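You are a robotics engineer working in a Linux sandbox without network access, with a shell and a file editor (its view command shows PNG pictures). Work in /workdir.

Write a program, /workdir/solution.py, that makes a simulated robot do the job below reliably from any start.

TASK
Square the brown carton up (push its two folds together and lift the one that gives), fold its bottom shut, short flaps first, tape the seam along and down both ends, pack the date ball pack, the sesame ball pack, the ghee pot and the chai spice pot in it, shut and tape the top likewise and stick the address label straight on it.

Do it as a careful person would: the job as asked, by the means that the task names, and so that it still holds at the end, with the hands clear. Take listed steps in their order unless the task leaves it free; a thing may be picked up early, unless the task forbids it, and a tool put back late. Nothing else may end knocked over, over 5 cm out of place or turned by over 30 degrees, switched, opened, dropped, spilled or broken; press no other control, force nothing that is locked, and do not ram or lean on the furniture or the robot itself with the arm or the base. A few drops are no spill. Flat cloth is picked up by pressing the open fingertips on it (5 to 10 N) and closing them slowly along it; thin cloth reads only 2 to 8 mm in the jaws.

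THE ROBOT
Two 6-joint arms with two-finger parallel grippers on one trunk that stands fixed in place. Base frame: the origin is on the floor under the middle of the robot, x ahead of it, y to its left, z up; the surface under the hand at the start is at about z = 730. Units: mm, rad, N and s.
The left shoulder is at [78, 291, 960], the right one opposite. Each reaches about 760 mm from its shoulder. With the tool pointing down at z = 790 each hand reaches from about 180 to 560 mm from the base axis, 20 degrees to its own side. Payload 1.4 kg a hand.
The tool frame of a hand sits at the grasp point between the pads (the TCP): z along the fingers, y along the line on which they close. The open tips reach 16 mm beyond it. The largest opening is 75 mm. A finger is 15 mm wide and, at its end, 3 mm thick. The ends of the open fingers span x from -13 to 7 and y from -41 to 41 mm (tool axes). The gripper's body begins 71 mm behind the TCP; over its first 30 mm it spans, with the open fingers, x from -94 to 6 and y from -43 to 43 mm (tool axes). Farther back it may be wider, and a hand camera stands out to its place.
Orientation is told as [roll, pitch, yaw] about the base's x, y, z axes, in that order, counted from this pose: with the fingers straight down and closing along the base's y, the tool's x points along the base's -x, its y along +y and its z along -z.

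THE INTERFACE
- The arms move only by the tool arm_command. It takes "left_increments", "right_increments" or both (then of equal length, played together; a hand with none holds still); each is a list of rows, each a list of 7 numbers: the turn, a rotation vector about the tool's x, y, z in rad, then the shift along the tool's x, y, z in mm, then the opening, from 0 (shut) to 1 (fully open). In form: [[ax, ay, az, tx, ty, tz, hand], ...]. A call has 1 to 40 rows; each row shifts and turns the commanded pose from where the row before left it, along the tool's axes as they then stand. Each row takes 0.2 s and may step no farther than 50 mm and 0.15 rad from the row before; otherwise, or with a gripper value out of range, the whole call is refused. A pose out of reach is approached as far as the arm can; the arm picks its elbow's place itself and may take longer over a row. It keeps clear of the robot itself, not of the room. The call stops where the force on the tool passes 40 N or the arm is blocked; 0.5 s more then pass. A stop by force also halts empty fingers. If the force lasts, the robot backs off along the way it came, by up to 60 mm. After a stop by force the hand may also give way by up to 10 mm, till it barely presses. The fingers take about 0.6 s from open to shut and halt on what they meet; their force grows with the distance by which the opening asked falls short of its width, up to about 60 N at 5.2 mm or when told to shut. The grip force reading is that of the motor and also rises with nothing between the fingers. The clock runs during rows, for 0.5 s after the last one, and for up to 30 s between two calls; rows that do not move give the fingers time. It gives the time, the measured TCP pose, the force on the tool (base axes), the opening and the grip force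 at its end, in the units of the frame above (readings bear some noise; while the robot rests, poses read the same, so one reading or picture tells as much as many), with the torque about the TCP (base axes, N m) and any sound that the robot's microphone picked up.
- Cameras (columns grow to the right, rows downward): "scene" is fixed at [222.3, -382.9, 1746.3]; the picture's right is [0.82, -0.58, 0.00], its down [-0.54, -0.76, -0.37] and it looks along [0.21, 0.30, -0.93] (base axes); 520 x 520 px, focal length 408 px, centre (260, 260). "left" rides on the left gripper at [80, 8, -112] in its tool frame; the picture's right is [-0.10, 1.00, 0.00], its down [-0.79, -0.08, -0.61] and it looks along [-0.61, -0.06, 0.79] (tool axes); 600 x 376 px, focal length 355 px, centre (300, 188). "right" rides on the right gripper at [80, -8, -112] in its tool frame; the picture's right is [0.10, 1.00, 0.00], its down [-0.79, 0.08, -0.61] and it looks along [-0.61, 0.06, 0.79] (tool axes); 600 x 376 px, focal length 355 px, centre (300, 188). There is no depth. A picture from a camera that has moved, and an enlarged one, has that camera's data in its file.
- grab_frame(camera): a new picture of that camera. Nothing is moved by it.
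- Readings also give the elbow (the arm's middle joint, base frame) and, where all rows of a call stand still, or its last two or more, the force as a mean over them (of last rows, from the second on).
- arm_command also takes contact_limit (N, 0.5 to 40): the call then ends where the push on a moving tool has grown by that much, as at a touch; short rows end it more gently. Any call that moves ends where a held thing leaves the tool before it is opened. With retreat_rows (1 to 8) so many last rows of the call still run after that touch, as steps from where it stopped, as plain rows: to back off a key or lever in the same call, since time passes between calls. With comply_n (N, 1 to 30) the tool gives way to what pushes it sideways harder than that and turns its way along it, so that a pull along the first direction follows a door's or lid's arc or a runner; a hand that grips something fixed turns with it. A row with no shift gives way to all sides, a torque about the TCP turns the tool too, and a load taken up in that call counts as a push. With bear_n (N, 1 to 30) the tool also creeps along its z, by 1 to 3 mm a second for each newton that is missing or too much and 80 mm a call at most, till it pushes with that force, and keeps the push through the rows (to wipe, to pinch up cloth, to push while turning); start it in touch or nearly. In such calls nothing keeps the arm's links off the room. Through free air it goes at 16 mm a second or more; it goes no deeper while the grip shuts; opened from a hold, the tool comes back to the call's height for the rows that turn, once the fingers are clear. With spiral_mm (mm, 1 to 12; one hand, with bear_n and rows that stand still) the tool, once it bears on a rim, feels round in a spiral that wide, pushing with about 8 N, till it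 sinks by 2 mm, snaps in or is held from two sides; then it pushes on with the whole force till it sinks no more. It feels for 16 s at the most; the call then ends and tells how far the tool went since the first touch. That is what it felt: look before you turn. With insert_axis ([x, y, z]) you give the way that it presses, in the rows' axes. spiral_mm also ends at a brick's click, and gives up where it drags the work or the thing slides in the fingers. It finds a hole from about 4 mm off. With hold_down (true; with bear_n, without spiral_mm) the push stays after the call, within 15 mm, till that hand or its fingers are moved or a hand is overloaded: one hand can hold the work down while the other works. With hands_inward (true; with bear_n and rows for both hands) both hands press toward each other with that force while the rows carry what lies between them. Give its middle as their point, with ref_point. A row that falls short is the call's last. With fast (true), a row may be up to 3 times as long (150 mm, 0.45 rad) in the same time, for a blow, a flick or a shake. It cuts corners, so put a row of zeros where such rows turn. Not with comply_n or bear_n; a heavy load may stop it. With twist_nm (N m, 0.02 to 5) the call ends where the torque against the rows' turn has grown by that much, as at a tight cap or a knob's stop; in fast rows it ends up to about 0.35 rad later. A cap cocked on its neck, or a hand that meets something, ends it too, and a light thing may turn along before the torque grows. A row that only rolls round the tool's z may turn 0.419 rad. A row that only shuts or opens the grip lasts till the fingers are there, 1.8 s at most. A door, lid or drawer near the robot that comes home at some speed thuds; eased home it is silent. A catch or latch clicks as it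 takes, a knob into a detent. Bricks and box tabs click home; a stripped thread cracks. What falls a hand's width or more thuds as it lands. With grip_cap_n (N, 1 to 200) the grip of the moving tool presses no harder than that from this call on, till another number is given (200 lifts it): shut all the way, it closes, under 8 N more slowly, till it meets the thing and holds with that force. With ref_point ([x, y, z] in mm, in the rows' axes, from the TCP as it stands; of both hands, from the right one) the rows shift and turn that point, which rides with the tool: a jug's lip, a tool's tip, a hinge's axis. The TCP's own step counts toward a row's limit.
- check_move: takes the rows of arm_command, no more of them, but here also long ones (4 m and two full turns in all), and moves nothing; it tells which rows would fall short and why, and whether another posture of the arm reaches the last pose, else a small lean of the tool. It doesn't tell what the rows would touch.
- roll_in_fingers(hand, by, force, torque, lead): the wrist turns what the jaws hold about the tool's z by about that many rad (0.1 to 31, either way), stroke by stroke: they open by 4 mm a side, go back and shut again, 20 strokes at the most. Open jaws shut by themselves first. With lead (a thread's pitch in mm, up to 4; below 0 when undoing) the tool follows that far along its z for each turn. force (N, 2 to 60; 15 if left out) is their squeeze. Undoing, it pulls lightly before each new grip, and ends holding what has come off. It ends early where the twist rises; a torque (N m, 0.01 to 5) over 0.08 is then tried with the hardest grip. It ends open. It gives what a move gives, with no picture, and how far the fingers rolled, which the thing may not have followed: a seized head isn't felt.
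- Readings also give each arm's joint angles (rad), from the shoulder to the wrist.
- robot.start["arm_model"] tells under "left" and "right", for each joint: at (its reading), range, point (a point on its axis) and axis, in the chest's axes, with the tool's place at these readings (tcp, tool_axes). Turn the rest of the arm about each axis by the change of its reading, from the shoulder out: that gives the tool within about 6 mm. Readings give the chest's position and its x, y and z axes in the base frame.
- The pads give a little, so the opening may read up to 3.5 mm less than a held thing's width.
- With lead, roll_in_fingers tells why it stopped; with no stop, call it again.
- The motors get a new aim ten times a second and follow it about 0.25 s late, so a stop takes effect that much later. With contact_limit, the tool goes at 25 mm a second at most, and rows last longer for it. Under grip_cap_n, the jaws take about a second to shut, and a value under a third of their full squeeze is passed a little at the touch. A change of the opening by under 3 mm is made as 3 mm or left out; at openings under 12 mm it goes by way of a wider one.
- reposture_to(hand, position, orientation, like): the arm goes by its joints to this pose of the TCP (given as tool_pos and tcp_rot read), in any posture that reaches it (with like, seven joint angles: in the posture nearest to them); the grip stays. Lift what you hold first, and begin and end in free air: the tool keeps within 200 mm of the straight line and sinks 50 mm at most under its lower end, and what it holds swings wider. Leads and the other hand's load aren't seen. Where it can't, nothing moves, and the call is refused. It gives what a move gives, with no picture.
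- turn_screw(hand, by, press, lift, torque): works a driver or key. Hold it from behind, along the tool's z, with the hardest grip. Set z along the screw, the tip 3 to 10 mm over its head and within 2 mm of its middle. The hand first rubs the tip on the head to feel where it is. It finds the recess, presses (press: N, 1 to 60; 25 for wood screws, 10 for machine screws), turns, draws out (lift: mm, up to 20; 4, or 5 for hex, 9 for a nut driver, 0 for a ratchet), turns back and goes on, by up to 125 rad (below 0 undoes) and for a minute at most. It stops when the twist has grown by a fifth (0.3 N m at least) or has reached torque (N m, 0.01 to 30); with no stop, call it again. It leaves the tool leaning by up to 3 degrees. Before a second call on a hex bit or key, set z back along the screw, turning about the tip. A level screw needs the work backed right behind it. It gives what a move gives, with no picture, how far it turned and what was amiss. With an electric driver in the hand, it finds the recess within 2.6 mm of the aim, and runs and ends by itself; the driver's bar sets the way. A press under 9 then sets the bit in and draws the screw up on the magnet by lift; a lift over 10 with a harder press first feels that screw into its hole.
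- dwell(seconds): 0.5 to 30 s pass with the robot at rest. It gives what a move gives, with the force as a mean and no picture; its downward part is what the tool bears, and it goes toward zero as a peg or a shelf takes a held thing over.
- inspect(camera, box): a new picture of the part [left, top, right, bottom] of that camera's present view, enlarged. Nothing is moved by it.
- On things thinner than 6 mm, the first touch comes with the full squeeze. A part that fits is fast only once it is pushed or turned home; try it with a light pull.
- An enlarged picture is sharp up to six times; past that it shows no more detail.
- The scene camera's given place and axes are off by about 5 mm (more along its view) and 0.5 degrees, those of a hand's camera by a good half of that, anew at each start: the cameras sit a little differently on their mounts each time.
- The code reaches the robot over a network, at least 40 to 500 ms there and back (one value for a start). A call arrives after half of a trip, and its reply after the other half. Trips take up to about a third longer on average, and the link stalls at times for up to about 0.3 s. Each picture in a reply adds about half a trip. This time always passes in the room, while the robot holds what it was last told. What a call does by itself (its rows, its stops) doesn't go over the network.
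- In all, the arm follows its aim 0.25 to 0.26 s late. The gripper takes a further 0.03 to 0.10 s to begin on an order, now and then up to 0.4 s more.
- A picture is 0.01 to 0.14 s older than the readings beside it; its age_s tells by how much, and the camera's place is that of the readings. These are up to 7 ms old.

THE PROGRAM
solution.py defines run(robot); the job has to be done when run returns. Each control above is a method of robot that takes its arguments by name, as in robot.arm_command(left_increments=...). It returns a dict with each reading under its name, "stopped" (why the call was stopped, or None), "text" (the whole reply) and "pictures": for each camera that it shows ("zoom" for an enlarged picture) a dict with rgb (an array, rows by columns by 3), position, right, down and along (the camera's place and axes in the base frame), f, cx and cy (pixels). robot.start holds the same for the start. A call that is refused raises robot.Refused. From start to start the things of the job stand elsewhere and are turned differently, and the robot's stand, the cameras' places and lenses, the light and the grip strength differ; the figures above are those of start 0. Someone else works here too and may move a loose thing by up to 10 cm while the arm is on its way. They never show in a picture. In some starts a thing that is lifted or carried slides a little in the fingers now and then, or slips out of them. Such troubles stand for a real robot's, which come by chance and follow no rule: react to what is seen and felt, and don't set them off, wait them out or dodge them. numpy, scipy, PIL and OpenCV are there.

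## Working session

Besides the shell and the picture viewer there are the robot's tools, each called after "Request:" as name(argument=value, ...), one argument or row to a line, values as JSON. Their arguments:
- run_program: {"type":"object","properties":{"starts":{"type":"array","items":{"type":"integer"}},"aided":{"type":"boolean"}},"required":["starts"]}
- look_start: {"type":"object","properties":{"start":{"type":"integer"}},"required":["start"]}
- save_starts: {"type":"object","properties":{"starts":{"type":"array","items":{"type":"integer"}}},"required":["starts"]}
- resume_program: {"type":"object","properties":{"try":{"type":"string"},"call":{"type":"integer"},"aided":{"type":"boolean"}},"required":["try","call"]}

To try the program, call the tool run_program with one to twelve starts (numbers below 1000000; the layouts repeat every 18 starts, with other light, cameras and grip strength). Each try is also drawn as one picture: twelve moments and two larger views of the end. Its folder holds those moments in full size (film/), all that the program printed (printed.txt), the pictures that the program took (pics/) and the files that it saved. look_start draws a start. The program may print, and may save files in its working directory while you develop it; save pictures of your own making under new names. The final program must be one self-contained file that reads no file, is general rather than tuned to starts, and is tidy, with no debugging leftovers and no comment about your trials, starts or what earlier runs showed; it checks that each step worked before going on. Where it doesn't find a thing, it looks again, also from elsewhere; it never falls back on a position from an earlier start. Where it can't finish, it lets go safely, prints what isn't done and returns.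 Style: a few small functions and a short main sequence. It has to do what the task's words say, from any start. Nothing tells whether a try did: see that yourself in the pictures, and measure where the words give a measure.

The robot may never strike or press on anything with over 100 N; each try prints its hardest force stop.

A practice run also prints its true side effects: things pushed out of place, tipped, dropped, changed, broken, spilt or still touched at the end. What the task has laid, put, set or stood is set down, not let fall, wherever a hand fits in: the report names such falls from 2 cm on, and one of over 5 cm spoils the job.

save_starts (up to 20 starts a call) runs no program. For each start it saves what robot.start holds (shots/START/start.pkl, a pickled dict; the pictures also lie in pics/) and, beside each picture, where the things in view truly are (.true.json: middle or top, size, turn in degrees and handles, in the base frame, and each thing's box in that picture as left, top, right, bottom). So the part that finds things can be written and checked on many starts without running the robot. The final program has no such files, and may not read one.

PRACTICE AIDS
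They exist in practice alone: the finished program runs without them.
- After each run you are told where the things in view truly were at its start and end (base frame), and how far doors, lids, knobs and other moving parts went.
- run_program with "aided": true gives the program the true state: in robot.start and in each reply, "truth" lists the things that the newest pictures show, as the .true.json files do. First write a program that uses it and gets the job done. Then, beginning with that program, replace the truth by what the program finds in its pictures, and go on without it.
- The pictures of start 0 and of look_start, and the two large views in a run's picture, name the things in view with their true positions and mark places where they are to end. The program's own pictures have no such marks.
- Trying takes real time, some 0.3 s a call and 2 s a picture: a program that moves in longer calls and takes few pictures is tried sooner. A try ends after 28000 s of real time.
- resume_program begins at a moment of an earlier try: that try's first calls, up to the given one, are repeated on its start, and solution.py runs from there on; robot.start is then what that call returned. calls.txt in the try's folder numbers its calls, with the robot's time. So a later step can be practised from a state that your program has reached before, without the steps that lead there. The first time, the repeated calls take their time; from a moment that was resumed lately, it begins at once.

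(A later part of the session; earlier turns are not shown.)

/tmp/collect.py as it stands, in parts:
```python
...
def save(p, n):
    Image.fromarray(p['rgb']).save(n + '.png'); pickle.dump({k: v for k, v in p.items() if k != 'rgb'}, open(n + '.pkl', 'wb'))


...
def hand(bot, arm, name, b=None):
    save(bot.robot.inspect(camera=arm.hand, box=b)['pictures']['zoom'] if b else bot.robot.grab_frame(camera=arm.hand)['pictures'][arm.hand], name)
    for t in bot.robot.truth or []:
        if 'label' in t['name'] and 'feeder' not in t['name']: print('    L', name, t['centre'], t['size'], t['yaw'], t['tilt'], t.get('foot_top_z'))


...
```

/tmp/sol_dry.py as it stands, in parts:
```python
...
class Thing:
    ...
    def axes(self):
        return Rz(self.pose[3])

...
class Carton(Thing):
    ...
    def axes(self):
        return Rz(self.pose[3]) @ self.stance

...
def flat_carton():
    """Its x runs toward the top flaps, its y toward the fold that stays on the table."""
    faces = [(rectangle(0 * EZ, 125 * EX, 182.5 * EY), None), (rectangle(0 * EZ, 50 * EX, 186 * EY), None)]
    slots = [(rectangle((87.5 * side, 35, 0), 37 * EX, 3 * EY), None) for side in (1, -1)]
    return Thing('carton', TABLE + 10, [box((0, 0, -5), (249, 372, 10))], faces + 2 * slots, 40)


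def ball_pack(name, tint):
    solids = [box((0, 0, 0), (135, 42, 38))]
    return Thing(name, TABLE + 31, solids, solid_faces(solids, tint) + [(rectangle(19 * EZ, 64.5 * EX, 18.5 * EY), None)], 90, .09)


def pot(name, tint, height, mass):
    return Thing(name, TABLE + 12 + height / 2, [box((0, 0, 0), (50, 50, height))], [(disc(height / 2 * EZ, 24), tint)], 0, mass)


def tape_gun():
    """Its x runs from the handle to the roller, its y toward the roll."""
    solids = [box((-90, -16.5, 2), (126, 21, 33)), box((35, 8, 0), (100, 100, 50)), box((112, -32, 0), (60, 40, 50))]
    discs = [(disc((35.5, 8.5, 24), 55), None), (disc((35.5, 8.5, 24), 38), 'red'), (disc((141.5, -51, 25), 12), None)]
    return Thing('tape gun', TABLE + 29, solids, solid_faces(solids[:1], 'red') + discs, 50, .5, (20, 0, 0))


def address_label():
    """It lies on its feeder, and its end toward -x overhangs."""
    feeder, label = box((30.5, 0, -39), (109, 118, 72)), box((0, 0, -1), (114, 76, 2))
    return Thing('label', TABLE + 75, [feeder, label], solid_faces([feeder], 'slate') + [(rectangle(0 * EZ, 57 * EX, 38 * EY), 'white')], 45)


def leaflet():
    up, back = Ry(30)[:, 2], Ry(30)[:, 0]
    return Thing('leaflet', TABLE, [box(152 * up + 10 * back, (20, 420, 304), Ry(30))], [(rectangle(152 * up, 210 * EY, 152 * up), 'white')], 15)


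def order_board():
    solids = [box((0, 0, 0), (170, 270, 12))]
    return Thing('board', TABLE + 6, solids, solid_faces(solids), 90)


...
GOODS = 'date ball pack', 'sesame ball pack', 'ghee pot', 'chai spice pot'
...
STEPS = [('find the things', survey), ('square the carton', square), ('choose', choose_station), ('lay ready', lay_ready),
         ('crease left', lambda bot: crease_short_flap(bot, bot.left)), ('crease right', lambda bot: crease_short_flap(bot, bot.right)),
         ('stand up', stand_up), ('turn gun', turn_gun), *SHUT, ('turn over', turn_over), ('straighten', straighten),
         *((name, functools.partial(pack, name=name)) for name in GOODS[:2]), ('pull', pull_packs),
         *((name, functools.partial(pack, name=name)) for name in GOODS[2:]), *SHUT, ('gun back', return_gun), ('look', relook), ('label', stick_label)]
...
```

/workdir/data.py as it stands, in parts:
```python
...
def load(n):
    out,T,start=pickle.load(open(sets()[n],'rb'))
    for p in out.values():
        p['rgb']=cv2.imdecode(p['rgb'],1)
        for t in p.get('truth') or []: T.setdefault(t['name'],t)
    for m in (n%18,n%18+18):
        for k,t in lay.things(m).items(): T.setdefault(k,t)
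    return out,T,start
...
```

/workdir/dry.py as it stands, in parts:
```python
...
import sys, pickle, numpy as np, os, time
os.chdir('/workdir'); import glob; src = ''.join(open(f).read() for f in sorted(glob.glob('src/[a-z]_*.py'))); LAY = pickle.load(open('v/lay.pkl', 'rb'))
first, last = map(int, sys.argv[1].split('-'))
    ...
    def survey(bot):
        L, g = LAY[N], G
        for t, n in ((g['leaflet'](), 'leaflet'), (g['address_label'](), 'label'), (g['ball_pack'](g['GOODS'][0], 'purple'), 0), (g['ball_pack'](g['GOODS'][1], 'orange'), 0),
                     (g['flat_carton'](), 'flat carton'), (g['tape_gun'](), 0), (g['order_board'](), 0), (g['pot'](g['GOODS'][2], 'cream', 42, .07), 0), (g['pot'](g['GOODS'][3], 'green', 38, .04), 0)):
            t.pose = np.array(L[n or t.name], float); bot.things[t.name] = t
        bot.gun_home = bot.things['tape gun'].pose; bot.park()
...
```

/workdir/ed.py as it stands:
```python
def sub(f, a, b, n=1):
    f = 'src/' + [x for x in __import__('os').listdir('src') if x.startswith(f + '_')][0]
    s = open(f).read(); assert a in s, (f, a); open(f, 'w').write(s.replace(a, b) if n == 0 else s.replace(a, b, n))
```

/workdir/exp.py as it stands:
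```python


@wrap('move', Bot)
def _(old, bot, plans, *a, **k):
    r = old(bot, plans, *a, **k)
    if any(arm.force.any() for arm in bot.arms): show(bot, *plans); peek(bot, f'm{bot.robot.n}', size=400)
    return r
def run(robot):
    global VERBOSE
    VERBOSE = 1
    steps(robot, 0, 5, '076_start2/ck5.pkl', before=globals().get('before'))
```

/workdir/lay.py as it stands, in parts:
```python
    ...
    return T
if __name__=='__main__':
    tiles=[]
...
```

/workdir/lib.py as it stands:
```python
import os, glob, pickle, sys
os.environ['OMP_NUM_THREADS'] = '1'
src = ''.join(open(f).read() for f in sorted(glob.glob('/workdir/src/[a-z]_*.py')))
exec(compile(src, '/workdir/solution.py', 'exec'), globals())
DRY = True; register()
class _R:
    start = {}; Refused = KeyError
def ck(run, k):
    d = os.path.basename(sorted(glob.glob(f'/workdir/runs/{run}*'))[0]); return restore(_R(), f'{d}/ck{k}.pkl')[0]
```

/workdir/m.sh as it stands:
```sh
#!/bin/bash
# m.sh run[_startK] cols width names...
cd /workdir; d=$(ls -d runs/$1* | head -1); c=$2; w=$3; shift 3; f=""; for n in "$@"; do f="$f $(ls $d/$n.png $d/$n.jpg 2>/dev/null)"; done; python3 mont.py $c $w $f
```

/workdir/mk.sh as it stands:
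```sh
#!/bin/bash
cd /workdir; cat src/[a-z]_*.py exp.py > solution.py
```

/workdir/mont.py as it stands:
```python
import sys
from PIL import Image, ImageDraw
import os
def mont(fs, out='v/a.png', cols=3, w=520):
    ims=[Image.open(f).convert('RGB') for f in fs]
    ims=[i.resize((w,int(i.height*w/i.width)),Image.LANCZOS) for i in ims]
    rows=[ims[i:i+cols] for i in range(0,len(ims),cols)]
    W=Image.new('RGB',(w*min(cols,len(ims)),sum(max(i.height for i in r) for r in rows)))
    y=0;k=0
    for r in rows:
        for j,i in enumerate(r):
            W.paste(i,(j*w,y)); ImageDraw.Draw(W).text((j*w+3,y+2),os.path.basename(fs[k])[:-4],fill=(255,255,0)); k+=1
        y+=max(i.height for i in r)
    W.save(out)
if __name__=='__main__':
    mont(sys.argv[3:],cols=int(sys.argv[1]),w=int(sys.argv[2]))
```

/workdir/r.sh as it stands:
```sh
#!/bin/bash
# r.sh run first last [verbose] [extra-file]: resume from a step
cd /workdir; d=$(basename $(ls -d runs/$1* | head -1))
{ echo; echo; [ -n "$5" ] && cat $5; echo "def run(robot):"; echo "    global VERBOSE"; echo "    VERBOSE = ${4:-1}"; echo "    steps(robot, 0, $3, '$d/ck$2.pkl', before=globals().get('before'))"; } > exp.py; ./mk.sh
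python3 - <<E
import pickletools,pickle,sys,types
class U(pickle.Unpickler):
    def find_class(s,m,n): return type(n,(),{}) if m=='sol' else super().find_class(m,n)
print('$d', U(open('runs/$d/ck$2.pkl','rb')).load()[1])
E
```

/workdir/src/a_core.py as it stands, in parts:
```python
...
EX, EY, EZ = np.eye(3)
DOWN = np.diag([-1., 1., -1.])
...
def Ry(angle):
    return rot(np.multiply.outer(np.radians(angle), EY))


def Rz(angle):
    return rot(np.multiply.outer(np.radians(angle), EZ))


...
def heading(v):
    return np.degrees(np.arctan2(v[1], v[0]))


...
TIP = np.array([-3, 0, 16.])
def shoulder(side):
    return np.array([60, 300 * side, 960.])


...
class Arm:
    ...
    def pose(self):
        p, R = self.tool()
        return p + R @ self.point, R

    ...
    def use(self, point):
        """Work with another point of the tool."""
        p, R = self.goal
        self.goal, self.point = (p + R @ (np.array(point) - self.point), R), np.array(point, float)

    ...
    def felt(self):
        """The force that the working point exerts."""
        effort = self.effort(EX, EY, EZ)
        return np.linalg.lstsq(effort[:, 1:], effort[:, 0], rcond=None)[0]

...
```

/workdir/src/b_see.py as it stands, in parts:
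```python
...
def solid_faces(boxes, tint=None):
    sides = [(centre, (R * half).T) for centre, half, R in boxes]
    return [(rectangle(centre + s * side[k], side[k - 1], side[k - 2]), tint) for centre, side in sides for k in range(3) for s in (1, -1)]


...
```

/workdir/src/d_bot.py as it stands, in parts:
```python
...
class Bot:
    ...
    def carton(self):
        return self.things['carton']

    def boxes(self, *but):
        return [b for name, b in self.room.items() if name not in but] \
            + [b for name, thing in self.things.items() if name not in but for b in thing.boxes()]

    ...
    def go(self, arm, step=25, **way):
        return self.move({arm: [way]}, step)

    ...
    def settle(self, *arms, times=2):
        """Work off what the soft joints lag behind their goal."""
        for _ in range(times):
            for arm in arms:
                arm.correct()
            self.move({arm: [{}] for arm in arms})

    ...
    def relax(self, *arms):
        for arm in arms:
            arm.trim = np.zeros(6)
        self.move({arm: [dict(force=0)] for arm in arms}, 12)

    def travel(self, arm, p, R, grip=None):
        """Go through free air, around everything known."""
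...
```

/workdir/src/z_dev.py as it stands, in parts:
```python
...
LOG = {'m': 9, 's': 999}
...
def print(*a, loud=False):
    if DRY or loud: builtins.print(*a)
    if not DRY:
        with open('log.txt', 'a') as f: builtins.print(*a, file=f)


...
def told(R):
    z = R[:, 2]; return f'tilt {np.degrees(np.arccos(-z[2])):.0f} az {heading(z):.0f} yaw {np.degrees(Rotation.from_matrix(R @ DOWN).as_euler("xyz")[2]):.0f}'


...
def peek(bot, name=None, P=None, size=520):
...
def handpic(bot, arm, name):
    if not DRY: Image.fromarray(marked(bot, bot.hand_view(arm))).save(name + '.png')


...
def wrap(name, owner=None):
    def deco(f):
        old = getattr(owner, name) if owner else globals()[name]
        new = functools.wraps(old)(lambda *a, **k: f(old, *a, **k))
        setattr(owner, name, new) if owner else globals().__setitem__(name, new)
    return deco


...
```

View /workdir/v/a.png

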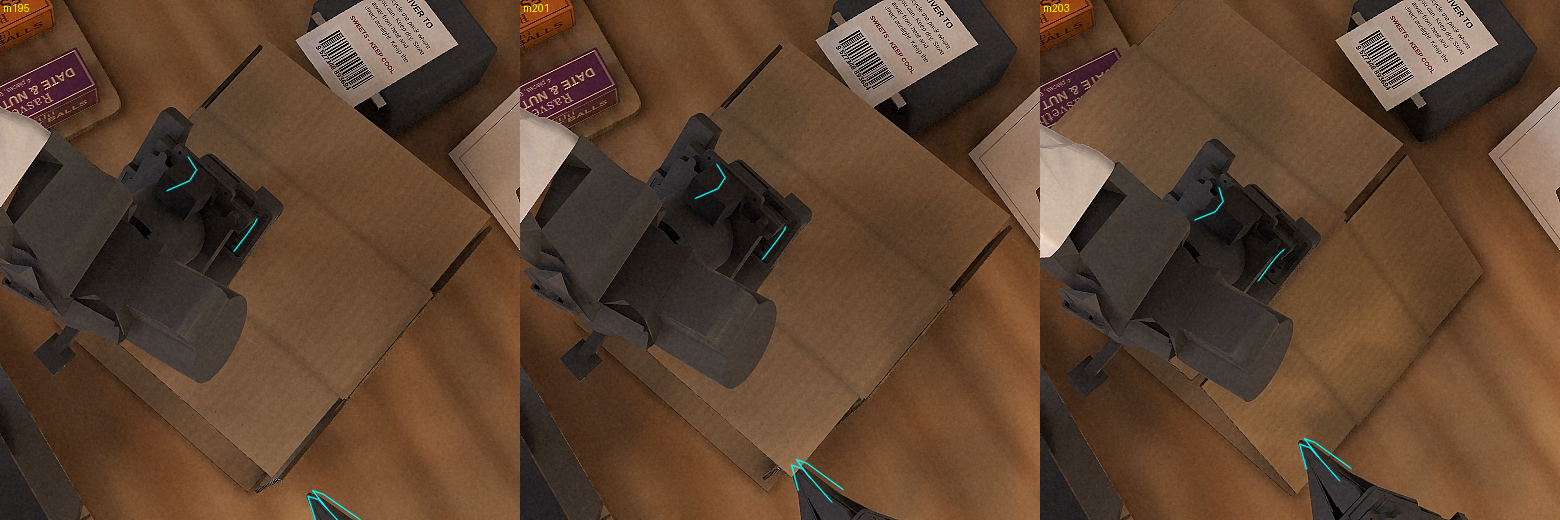

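```bash
cd /workdir
cat > plot.py <<'E'
from lib import *
LAY = pickle.load(open('v/lay.pkl', 'rb'))
def things(N):
    L = LAY[N]; out = {}
    for t, n in ((leaflet(), 'leaflet'), (address_label(), 'label'), (ball_pack(GOODS[0], 'purple'), 0), (ball_pack(GOODS[1], 'orange'), 0), (flat_carton(), 'flat carton'), (tape_gun(), 0), (order_board(), 0), (pot(GOODS[2], 'cream', 42, .07), 0), (pot(GOODS[3], 'green', 38, .04), 0)):
        t.pose = np.array(L[n or t.name], float); out[t.name] = t
    return out
def px(P): return np.int32(np.column_stack([(480 - P[:, 1]) * .32, (860 - P[:, 0]) * .32]))
def tile(N, extra=()):
    im = np.full((270, 400, 3), 255, np.uint8)
    for x in range(200, 900, 100): cv2.polylines(im, [px(np.array([(x, 480), (x, -800)]))], False, (225,) * 3)
    for y in range(-700, 500, 100): cv2.polylines(im, [px(np.array([(0, y), (900, y)]))], False, (160,) * 3 if y == 0 else (225,) * 3)
    for s in (1, -1): cv2.circle(im, tuple(px(shoulder(s)[None])[0]), 5, (0, 0, 0), -1); cv2.circle(im, tuple(px(shoulder(s)[None])[0]), int(540 * .32), (150, 200, 255))
    for bs, col in [(t.boxes(), (200, 120, 0) if n == 'carton' else (0, 0, 0)) for n, t in things(N).items()] + list(extra):
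        for b in bs: cv2.polylines(im, [cv2.convexHull(px(np.vstack([c for c, _ in solid_faces([b])])))], True, col)
    cv2.putText(im, str(N), (5, 20), 0, .7, (255, 0, 0), 2); return im
def sheet(T): Image.fromarray(np.vstack([np.hstack((T + [T[0] * 0] * 3)[i:i + 4]) for i in range(0, len(T), 4)])).save('v/a.png')
if __name__ == '__main__': sheet([tile(N) for N in range(18)])
E
python3 plot.py
```

```text
(no output)
```

View /workdir/v/a.png

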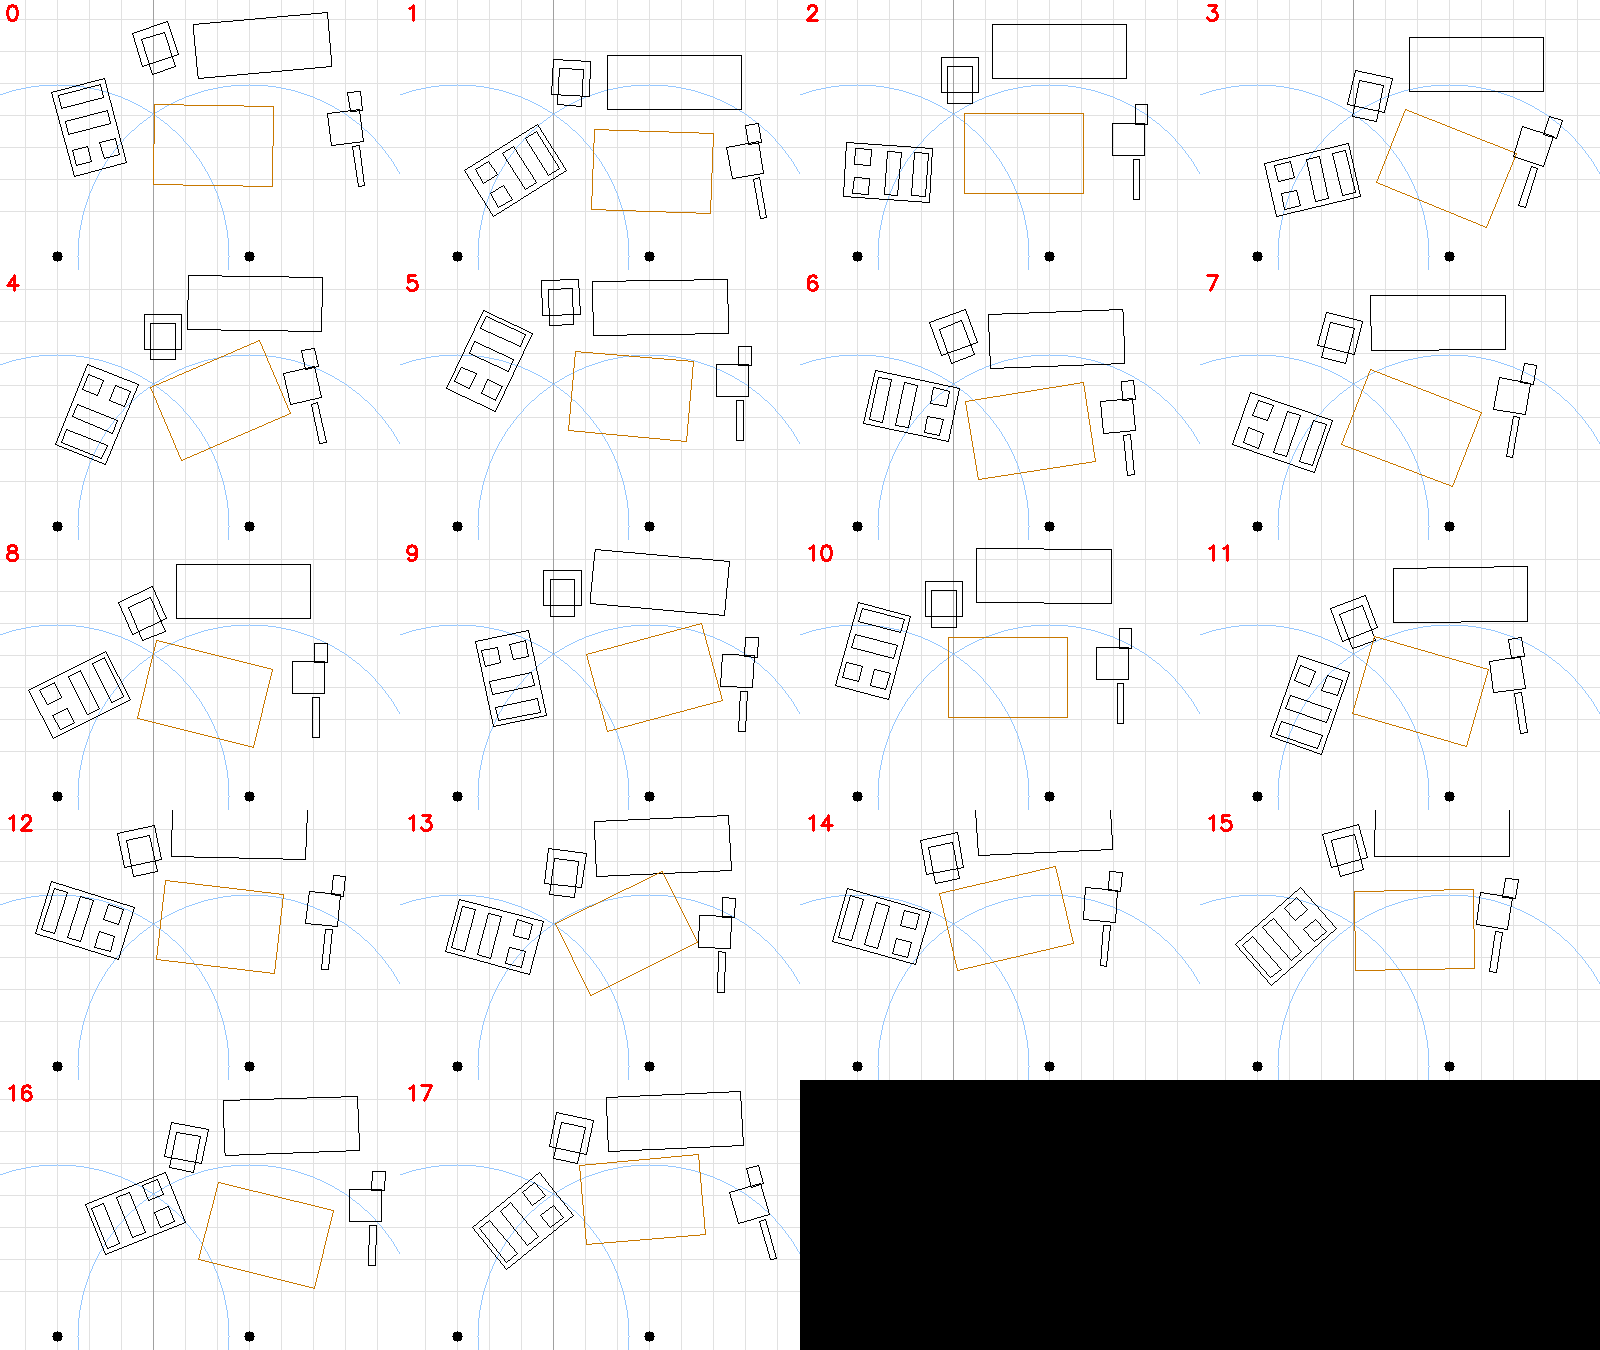

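```bash
cd /workdir && cat > /tmp/x.py <<'E'
def fric(bot):
    left, right = bot.arms; c = bot.carton
    for a in bot.arms: a.use(TIP)
    p = np.array([400, -330, 742.]); bot.travel(right, p + 30 * EZ, DOWN, .6); bot.go(right, 6, p=p); bot.go(right, 6, force=-25 * EZ)
    p = np.array([370, -90, 740.]); az = heading(p - shoulder(1)); side = Rz(az)[:, 1]
    for tilt, roll, grip in ((10, 0, 0), (30, 0, 0), (42, 0, 0), (54, 0, 0), (54, 0, .7), (54, 45, 0), (54, 90, 0), (40, 90, 0), (25, 90, 0), (40, 110, 0), (40, 45, 0)):
        R = Rz(az) @ Ry(-tilt) @ Rz(roll) @ DOWN
        bot.travel(left, p + 30 * EZ, R, grip); bot.settle(left); bot.go(left, 6, p=p + 3 * EZ); bot.go(left, 6, force=-12 * EZ); o = []
        for d in (10, 20, 30, 10, -10, -30):
            bot.go(left, 4, p=p + 3 * EZ + d * side); o.append(f'{(left.pose()[0] - p) @ side:.0f}/{left.felt() @ side:.1f}')
        print(tilt, roll, grip, f'Fz {left.felt()[2]:.1f} z {left.pose()[0][2]:.1f}', *o)
        bot.relax(left); bot.go(left, p=left.goal[0] + 30 * EZ)
    bot.relax(right); bot.go(right, p=right.goal[0] + 40 * EZ)
STEPS[1] = 'fric', fric
E
./r.sh 076_start2 1 1 1 /tmp/x.py
```

```text
076_start2 80
```

Request:
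resume_program(
  try="076_start2",
  call=80,
)

```text
start 2: the program ran to its end; ended at 459 s after 149 calls; force stops 0; side effects: none; picture: runs/078_start2/film.png
truly, at the start (base frame, mm): brown carton middle [380.0, -145.0, 732.0], turned -90.0 degrees; date ball pack middle [314.0, 105.0, 761.0], turned 176.0 degrees; brown carton inside top [335.0, -145.0, 808.0], turned -90.0 degrees; sesame ball pack middle [319.0, 190.0, 761.0], turned 176.0 degrees; ghee pot middle [370.0, 282.0, 763.0], turned 176.0 degrees; chai spice pot middle [280.0, 288.0, 761.0], turned 176.0 degrees; address label middle [594.0, -20.0, 805.0], turned -90.0 degrees; order board middle [320.0, 205.0, 736.0], turned 176.0 degrees; brown carton left bottom flap middle [295.0, -110.0, 738.0], turned to 0.0 degrees (shut 90.0, open 0.0); brown carton front bottom flap middle [291.0, -145.0, 732.0], turned to 0.0 degrees (shut 90.0, open 0.0); brown carton left wall middle [380.0, -110.0, 738.0], turned to 2.0 degrees (shut 90.0, open 0.0); brown carton left top flap middle [465.0, -110.0, 738.0], turned to 0.0 degrees (shut 90.0, open 0.0); brown carton back bottom flap middle [291.0, -295.0, 741.0], turned to 0.0 degrees (shut 90.0, open 0.0); brown carton front top flap middle [469.0, -145.0, 732.0], turned to 0.0 degrees (shut 90.0, open 0.0); brown carton back wall middle [380.0, -295.0, 741.0], turned to 178.0 degrees (shut 90.0, open 0.0); label feeder middle [620.0, -20.0, 767.0], turned -90.0 degrees
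truly, at the end (base frame, mm): brown carton middle [337.0, -213.0, 732.0], turned -74.0 degrees; date ball pack middle [314.0, 105.0, 761.0], turned 176.0 degrees; brown carton inside top [295.0, -225.0, 808.0], turned -74.0 degrees; sesame ball pack middle [319.0, 190.0, 761.0], turned 176.0 degrees; ghee pot middle [370.0, 282.0, 763.0], turned 176.0 degrees; address label middle [594.0, -20.0, 805.0], turned -90.0 degrees; brown carton left wall middle [328.0, -179.0, 738.0], turned to 2.0 degrees (shut 90.0, open 0.0); brown carton left top flap middle [410.0, -156.0, 738.0], turned to 0.0 degrees (shut 90.0, open 0.0); brown carton back wall middle [378.0, -357.0, 741.0], turned to 178.0 degrees (shut 90.0, open 0.0); brown carton back top flap middle [464.0, -333.0, 741.0], turned to 0.0 degrees (shut 90.0, open 0.0); brown carton front top flap middle [423.0, -189.0, 732.0], turned to 0.1 degrees (shut 90.0, open 0.0); brown carton left bottom flap middle [246.0, -202.0, 738.0], turned to 0.0 degrees (shut 90.0, open 0.0); brown carton back bottom flap middle [293.0, -381.0, 741.0], turned to 0.0 degrees (shut 90.0, open 0.0); brown carton front bottom flap middle [252.0, -237.0, 732.0], turned to 0.0 degrees (shut 90.0, open 0.0); red tape gun middle [390.0, -555.0, 759.0], turned 0.0 degrees; label feeder middle [620.0, -20.0, 767.0], turned -90.0 degrees
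truly, parts that move: brown carton left bottom flap turns from 90 (shut) to 0 (open) degrees: 0 at the start, 0 to 0 on the way, 0 at the end; brown carton front bottom flap turns from 90 (shut) to 0 (open) degrees: 0 at the start, 0 to 0.1 on the way, 0 at the end; brown carton left wall turns from 90 (shut) to 0 (open) degrees: 2 at the start, 2 to 2 on the way, 2 at the end; brown carton left top flap turns from 90 (shut) to 0 (open) degrees: 0 at the start, 0 to 0 on the way, 0 at the end; brown carton back bottom flap turns from 90 (shut) to 0 (open) degrees: 0 at the start, 0 to 0 on the way, 0 at the end; brown carton front top flap turns from 90 (shut) to 0 (open) degrees: 0 at the start, 0 to 0.1 on the way, 0.1 at the end; brown carton back wall turns from 90 (shut) to 0 (open) degrees: 178 at the start, 178 to 178 on the way, 178 at the end; brown carton back top flap turns from 90 (shut) to 0 (open) degrees: 0 at the start, 0 to 0 on the way, 0 at the end
END 2 @ 229
```

```bash
cd /workdir && cut -c1-150 runs/078*/log.txt
```

```text
10 0 0 Fz -14.2 z 743.7 1/0.7 2/1.8 3/2.9 -0/1.6 -3/-0.6 -4/-2.9
30 0 0 Fz -12.7 z 750.2 1/0.9 1/2.2 2/3.5 1/1.6 -3/-0.5 -3/-3.0
42 0 0 Fz -12.6 z 750.7 2/0.9 3/2.1 3/3.2 2/1.3 -2/-0.9 -3/-3.5
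  !! 127 stopped in row 20 (left hand): the arm was blocked (hand on something outside); the commanded pose is now the measured one
54 0 0 Fz -4.8 z 750.6 9/-0.3 20/-0.3 29/-0.1 11/0.0 -9/0.0 -30/0.2
  !! 140 stopped in row 20 (left hand): the arm was blocked (hand on something outside); the commanded pose is now the measured one
54 0 0.7 Fz -4.0 z 751.0 9/-0.4 20/-0.3 30/-0.4 10/-0.1 -10/-0.0 -30/0.0
  !! 153 stopped in row 20 (left hand): the arm was blocked (hand on something outside); the commanded pose is now the measured one
54 45 0 Fz -1.9 z 749.8 10/-0.7 19/-0.4 29/-0.3 17/-1.4 -4/-1.2 -24/-1.2
  !! 166 stopped in row 20 (left hand): the arm was blocked; the commanded pose is now the measured one
54 90 0 Fz -0.6 z 744.5 9/-0.3 18/-0.4 27/-0.0 19/-1.6 -1/-1.5 -23/-1.3
  !! 180 stopped in row 3 (left hand): the arm was blocked; the commanded pose is now the measured one
40 90 0 Fz -2.5 z 742.8 -1/-0.1 20/-0.9 28/-0.5 23/-2.3 1/-2.1 -19/-2.0
25 90 0 Fz -13.9 z 742.3 3/0.5 4/1.8 7/3.1 6/0.5 3/-1.9 1/-4.5
  !! 206 stopped in row 3 (left hand): the arm was blocked (hand on something outside); the commanded pose is now the measured one
40 110 0 Fz -0.3 z 742.8 -2/-0.0 19/-0.3 30/-0.6 24/-2.4 2/-2.1 -21/-1.4
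  !! 219 stopped in row 3 (left hand): the arm was blocked (hand on something outside); the commanded pose is now the measured one
40 45 0 Fz -4.0 z 738.6 1/0.1 20/-0.7 30/-0.9 16/-1.3 10/-3.1 -11/-3.2
#1 fric @80 t459 cpu 2 m 0.21 s 999 g 18 
END 2 @ 229
```

```bash
cd /workdir
python3 - <<'E'
from ed import sub
sub('g', "range(0, 55, 6)", "range(0, 43, 6)")
sub('g', "cost=abs(turns[:, :, 1] @ carton.axes[:, 2]) * 3)", "cost=tilt / 25)")
E
cat > /tmp/sq.py <<'E'
@wrap('move', Bot)
def _(old, bot, plans, *a, **k):
    r = old(bot, plans, *a, **k)
    if len(plans) == 2 and bot.left.goal[0][2] < 760:
        c = bot.carton; o = ''
        for arm in bot.arms:
            p = (arm.pose()[0] - c.centre) @ c.axes; g = (arm.goal[0] - c.centre) @ c.axes; F = arm.felt() @ c.axes
            o += f' {arm.hand[0]} {p[0]:.0f} {p[1]:.1f} {p[2] + 10:.1f} goal {g[1]:.1f} {g[2] + 10:.1f} F {F[1]:.1f} {F[2]:.1f} o{arm.opening:.0f} |'
        print(bot.robot.n, o)
        if bot.right.force @ c.axes[:, 1] > 2 and LOG.setdefault('np', 0) < 3:
            LOG['np'] += 1; handpic(bot, bot.left, f"l{LOG['np']}"); handpic(bot, bot.right, f"r{LOG['np']}"); peek(bot, f"m{LOG['np']}", size=480)
    return r
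@wrap('feel_table')
def _(old, bot, plans):
    z = [w[0]['p'][2] for w in plans.values()]; old(bot, plans); print('table', [w[0]['p'][2] - a for w, a in zip(plans.values(), z)], [told(w[3]['R']) for w in plans.values()])
E
./r.sh 076_start6 1 1 1 /tmp/sq.py
```

```text
076_start6 80
```

Request:
resume_program(
  try="076_start6",
  call=80,
  aided=true,
)

```text
start 6: the program ran to its end; ended at 286 s after 56 calls; force stops 0; side effects: none; picture: runs/079_start6/film.png
truly, at the start (base frame, mm): date ball pack middle [455.0, 229.0, 761.0], turned -12.0 degrees; brown carton inside top [306.0, -179.0, 808.0], turned -81.0 degrees; sesame ball pack middle [437.0, 146.0, 761.0], turned -12.0 degrees; ghee pot middle [373.0, 62.0, 763.0], turned -12.0 degrees; chai spice pot middle [462.0, 43.0, 761.0], turned -12.0 degrees; address label middle [635.0, -10.0, 805.0], turned -70.0 degrees; brown carton left wall middle [344.0, -137.0, 738.0], turned to 2.0 degrees (shut 90.0, open 0.0); brown carton left top flap middle [428.0, -123.0, 738.0], turned to 0.0 degrees (shut 90.0, open 0.0); brown carton left bottom flap middle [261.0, -151.0, 738.0], turned to 0.0 degrees (shut 90.0, open 0.0); brown carton front top flap middle [438.0, -157.0, 732.0], turned to 0.0 degrees (shut 90.0, open 0.0); brown carton front bottom flap middle [262.0, -187.0, 732.0], turned to 0.0 degrees (shut 90.0, open 0.0); brown carton back wall middle [375.0, -320.0, 741.0], turned to 178.0 degrees (shut 90.0, open 0.0); brown carton back top flap middle [462.0, -305.0, 741.0], turned to 0.0 degrees (shut 90.0, open 0.0); brown carton back bottom flap middle [287.0, -334.0, 741.0], turned to 0.0 degrees (shut 90.0, open 0.0); brown carton right wall middle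 [381.0, -355.0, 734.0], turned to 2.0 degrees (shut 90.0, open 0.0); brown carton right top flap middle [464.0, -340.0, 734.0], turned to -0.0 degrees (shut 90.0, open 0.0)
truly, at the end (base frame, mm): date ball pack middle [455.0, 229.0, 761.0], turned -12.0 degrees; brown carton inside top [304.0, -150.0, 808.0], turned -82.0 degrees; sesame ball pack middle [437.0, 146.0, 761.0], turned -12.0 degrees; ghee pot middle [373.0, 62.0, 763.0], turned -12.0 degrees; chai spice pot middle [462.0, 43.0, 761.0], turned -12.0 degrees; address label middle [635.0, -10.0, 805.0], turned -70.0 degrees; order board middle [434.0, 131.0, 736.0], turned -12.0 degrees; brown carton right bottom flap middle [289.0, -339.0, 734.0], turned to -0.0 degrees (shut 90.0, open 0.0)
truly, parts that move: brown carton left wall turns from 90 (shut) to 0 (open) degrees: 2 at the start, 2 to 2 on the way, 2 at the end; brown carton left top flap turns from 90 (shut) to 0 (open) degrees: 0 at the start, 0 to 0 on the way, 0 at the end; brown carton left bottom flap turns from 90 (shut) to 0 (open) degrees: 0 at the start, 0 to 0 on the way, 0 at the end; brown carton front top flap turns from 90 (shut) to 0 (open) degrees: 0 at the start, 0 to 0 on the way, 0 at the end; brown carton front bottom flap turns from 90 (shut) to 0 (open) degrees: 0 at the start, 0 to 0 on the way, 0 at the end; brown carton back wall turns from 90 (shut) to 0 (open) degrees: 178 at the start, 178 to 178 on the way, 178 at the end; brown carton back top flap turns from 90 (shut) to 0 (open) degrees: 0 at the start, 0 to 0 on the way, 0 at the end; brown carton back bottom flap turns from 90 (shut) to 0 (open) degrees: 0 at the start, 0 to 0 on the way, 0 at the end
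END 2 @ 136
```

```bash
cd /workdir && cut -c1-150 runs/079*/log.txt; ./m.sh 079 3 520 l1 r1 m1 l2 r2 m2
```

```text
  see 87 carton sure 2.1 [ 358 -244  740   10] moved [-2  1  0  0]
  T 87  [('', ([350.0, -172.0, 732.0], -81.0)), ('left', 2.0)]
88  l 2 199.6 12.3 goal 199.0 12.5 F -0.6 -1.0 o0 | r 3 -200.0 28.2 goal -198.9 18.2 F 0.4 -5.2 o40 |
89  l 0 198.6 12.8 goal 199.0 12.5 F -0.8 -1.1 o0 | r 3 -195.1 23.5 goal -198.9 18.2 F -0.3 -5.9 o40 |
90  l -1 200.2 10.8 goal 199.0 12.5 F -0.2 -0.3 o0 | r 2 -193.9 21.0 goal -198.9 18.2 F -0.8 -6.4 o40 |
91  l -1 200.5 10.7 goal 199.0 12.5 F 0.1 0.2 o0 | r 2 -193.9 20.3 goal -198.9 18.2 F -1.3 -6.8 o39 |
92  l -3 203.6 3.2 goal 199.0 0.5 F -2.1 -7.5 o0 | r -5 -195.8 7.1 goal -198.9 6.2 F -1.2 -11.8 o55 |
93  l -2 200.5 11.7 goal 199.0 13.3 F -0.1 0.5 o0 | r -5 -203.7 3.3 goal -198.9 21.4 F -0.8 1.7 o40 |
table [np.float64(0.8285486100932076), np.float64(3.135589763270218)] ['tilt 21 az -66 yaw 12', 'tilt 21 az 86 yaw 8']
94  l -2 200.6 11.7 goal 199.0 13.3 F -0.1 0.5 o0 | r -5 -203.7 3.3 goal -198.9 21.4 F -0.8 1.7 o40 |
95  l 0 198.3 12.5 goal 199.0 13.3 F 0.4 1.2 o0 | r -3 -203.9 14.9 goal -198.9 21.4 F -0.2 2.1 o40 |
96  l 0 199.2 12.1 goal 199.0 13.3 F 0.7 1.6 o0 | r -0 -202.2 20.8 goal -198.9 21.4 F 0.3 1.6 o40 |
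97  l 0 199.7 13.6 goal 199.0 13.3 F 0.0 0.8 o0 | r -1 -198.6 22.7 goal -198.9 21.4 F 0.0 0.9 o40 |
98  l -1 191.6 9.6 goal 193.0 5.3 F -0.6 -0.8 o0 | r 2 -195.8 18.2 goal -192.9 13.4 F 0.4 -1.5 o40 |
99  l 2 191.8 8.1 goal 193.0 5.3 F -0.8 -1.5 o0 | r -1 -192.6 13.7 goal -192.9 13.4 F 0.3 -0.8 o40 |
100  l -0 191.5 6.4 goal 193.0 5.3 F -0.3 -1.1 o0 | r -0 -192.2 12.7 goal -192.9 13.4 F 0.1 -0.4 o40 |
101  l 0 193.1 5.9 goal 193.0 5.3 F -0.6 -1.4 o0 | r 1 -191.2 12.7 goal -192.9 13.4 F -0.1 -0.2 o40 |
102  l 6 164.8 16.8 goal 185.0 5.3 F -1.0 -1.4 o0 | r -5 -169.2 12.1 goal -184.9 13.4 F 0.5 0.8 o40 |
  T 105 m1 [('', ([350.0, -153.0, 732.0], -82.0)), ('left', 2.0)]
106  l 13 74.3 87.3 goal 185.0 5.3 F -0.3 0.5 o0 | r -33 -79.8 38.8 goal -184.9 13.4 F 1.2 -1.5 o40 |
  T 109 m2 [('left', 2.0)]
110  l 12 75.2 85.9 goal 185.0 5.3 F 0.1 0.5 o0 | r -34 -77.6 54.4 goal -182.7 34.2 F 0.3 -0.5 o40 |
  T 113 m3 [('left', 2.0)]
114  l 12 97.9 64.8 goal 185.0 5.3 F -0.3 -0.5 o0 | r -25 -93.8 68.5 goal -176.0 59.4 F -0.4 0.1 o40 |
115  l 7 131.8 36.0 goal 185.0 5.3 F -0.6 -1.2 o0 | r -14 -109.6 93.7 goal -157.9 94.2 F -0.1 -0.1 o40 |
116  l 4 148.9 22.8 goal 185.0 5.3 F -0.5 -0.9 o0 | r -10 -88.5 123.2 goal -121.0 131.0 F -0.2 -0.2 o40 |
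117  l 4 159.4 15.8 goal 185.0 5.3 F -0.2 -1.0 o0 | r -8 -47.1 133.3 goal -73.8 153.0 F -0.2 1.1 o40 |
118  l 2 165.8 11.8 goal 185.0 5.3 F 0.7 -1.1 o0 | r -8 -27.0 135.4 goal -45.5 157.8 F -0.3 0.5 o40 |
  see 134 carton sure 1.0 [ 295 -282  809   98] moved [-58 -61   0  -2] NOT FOUND
  see 135 carton sure 1.1 [ 296 -282  809   98] moved [-58 -61   0  -2]
#1 square the carton @80 t283 cpu 8 m 0.18 s -2r[ 392 -440  748] g 53 
END 2 @ 136
```

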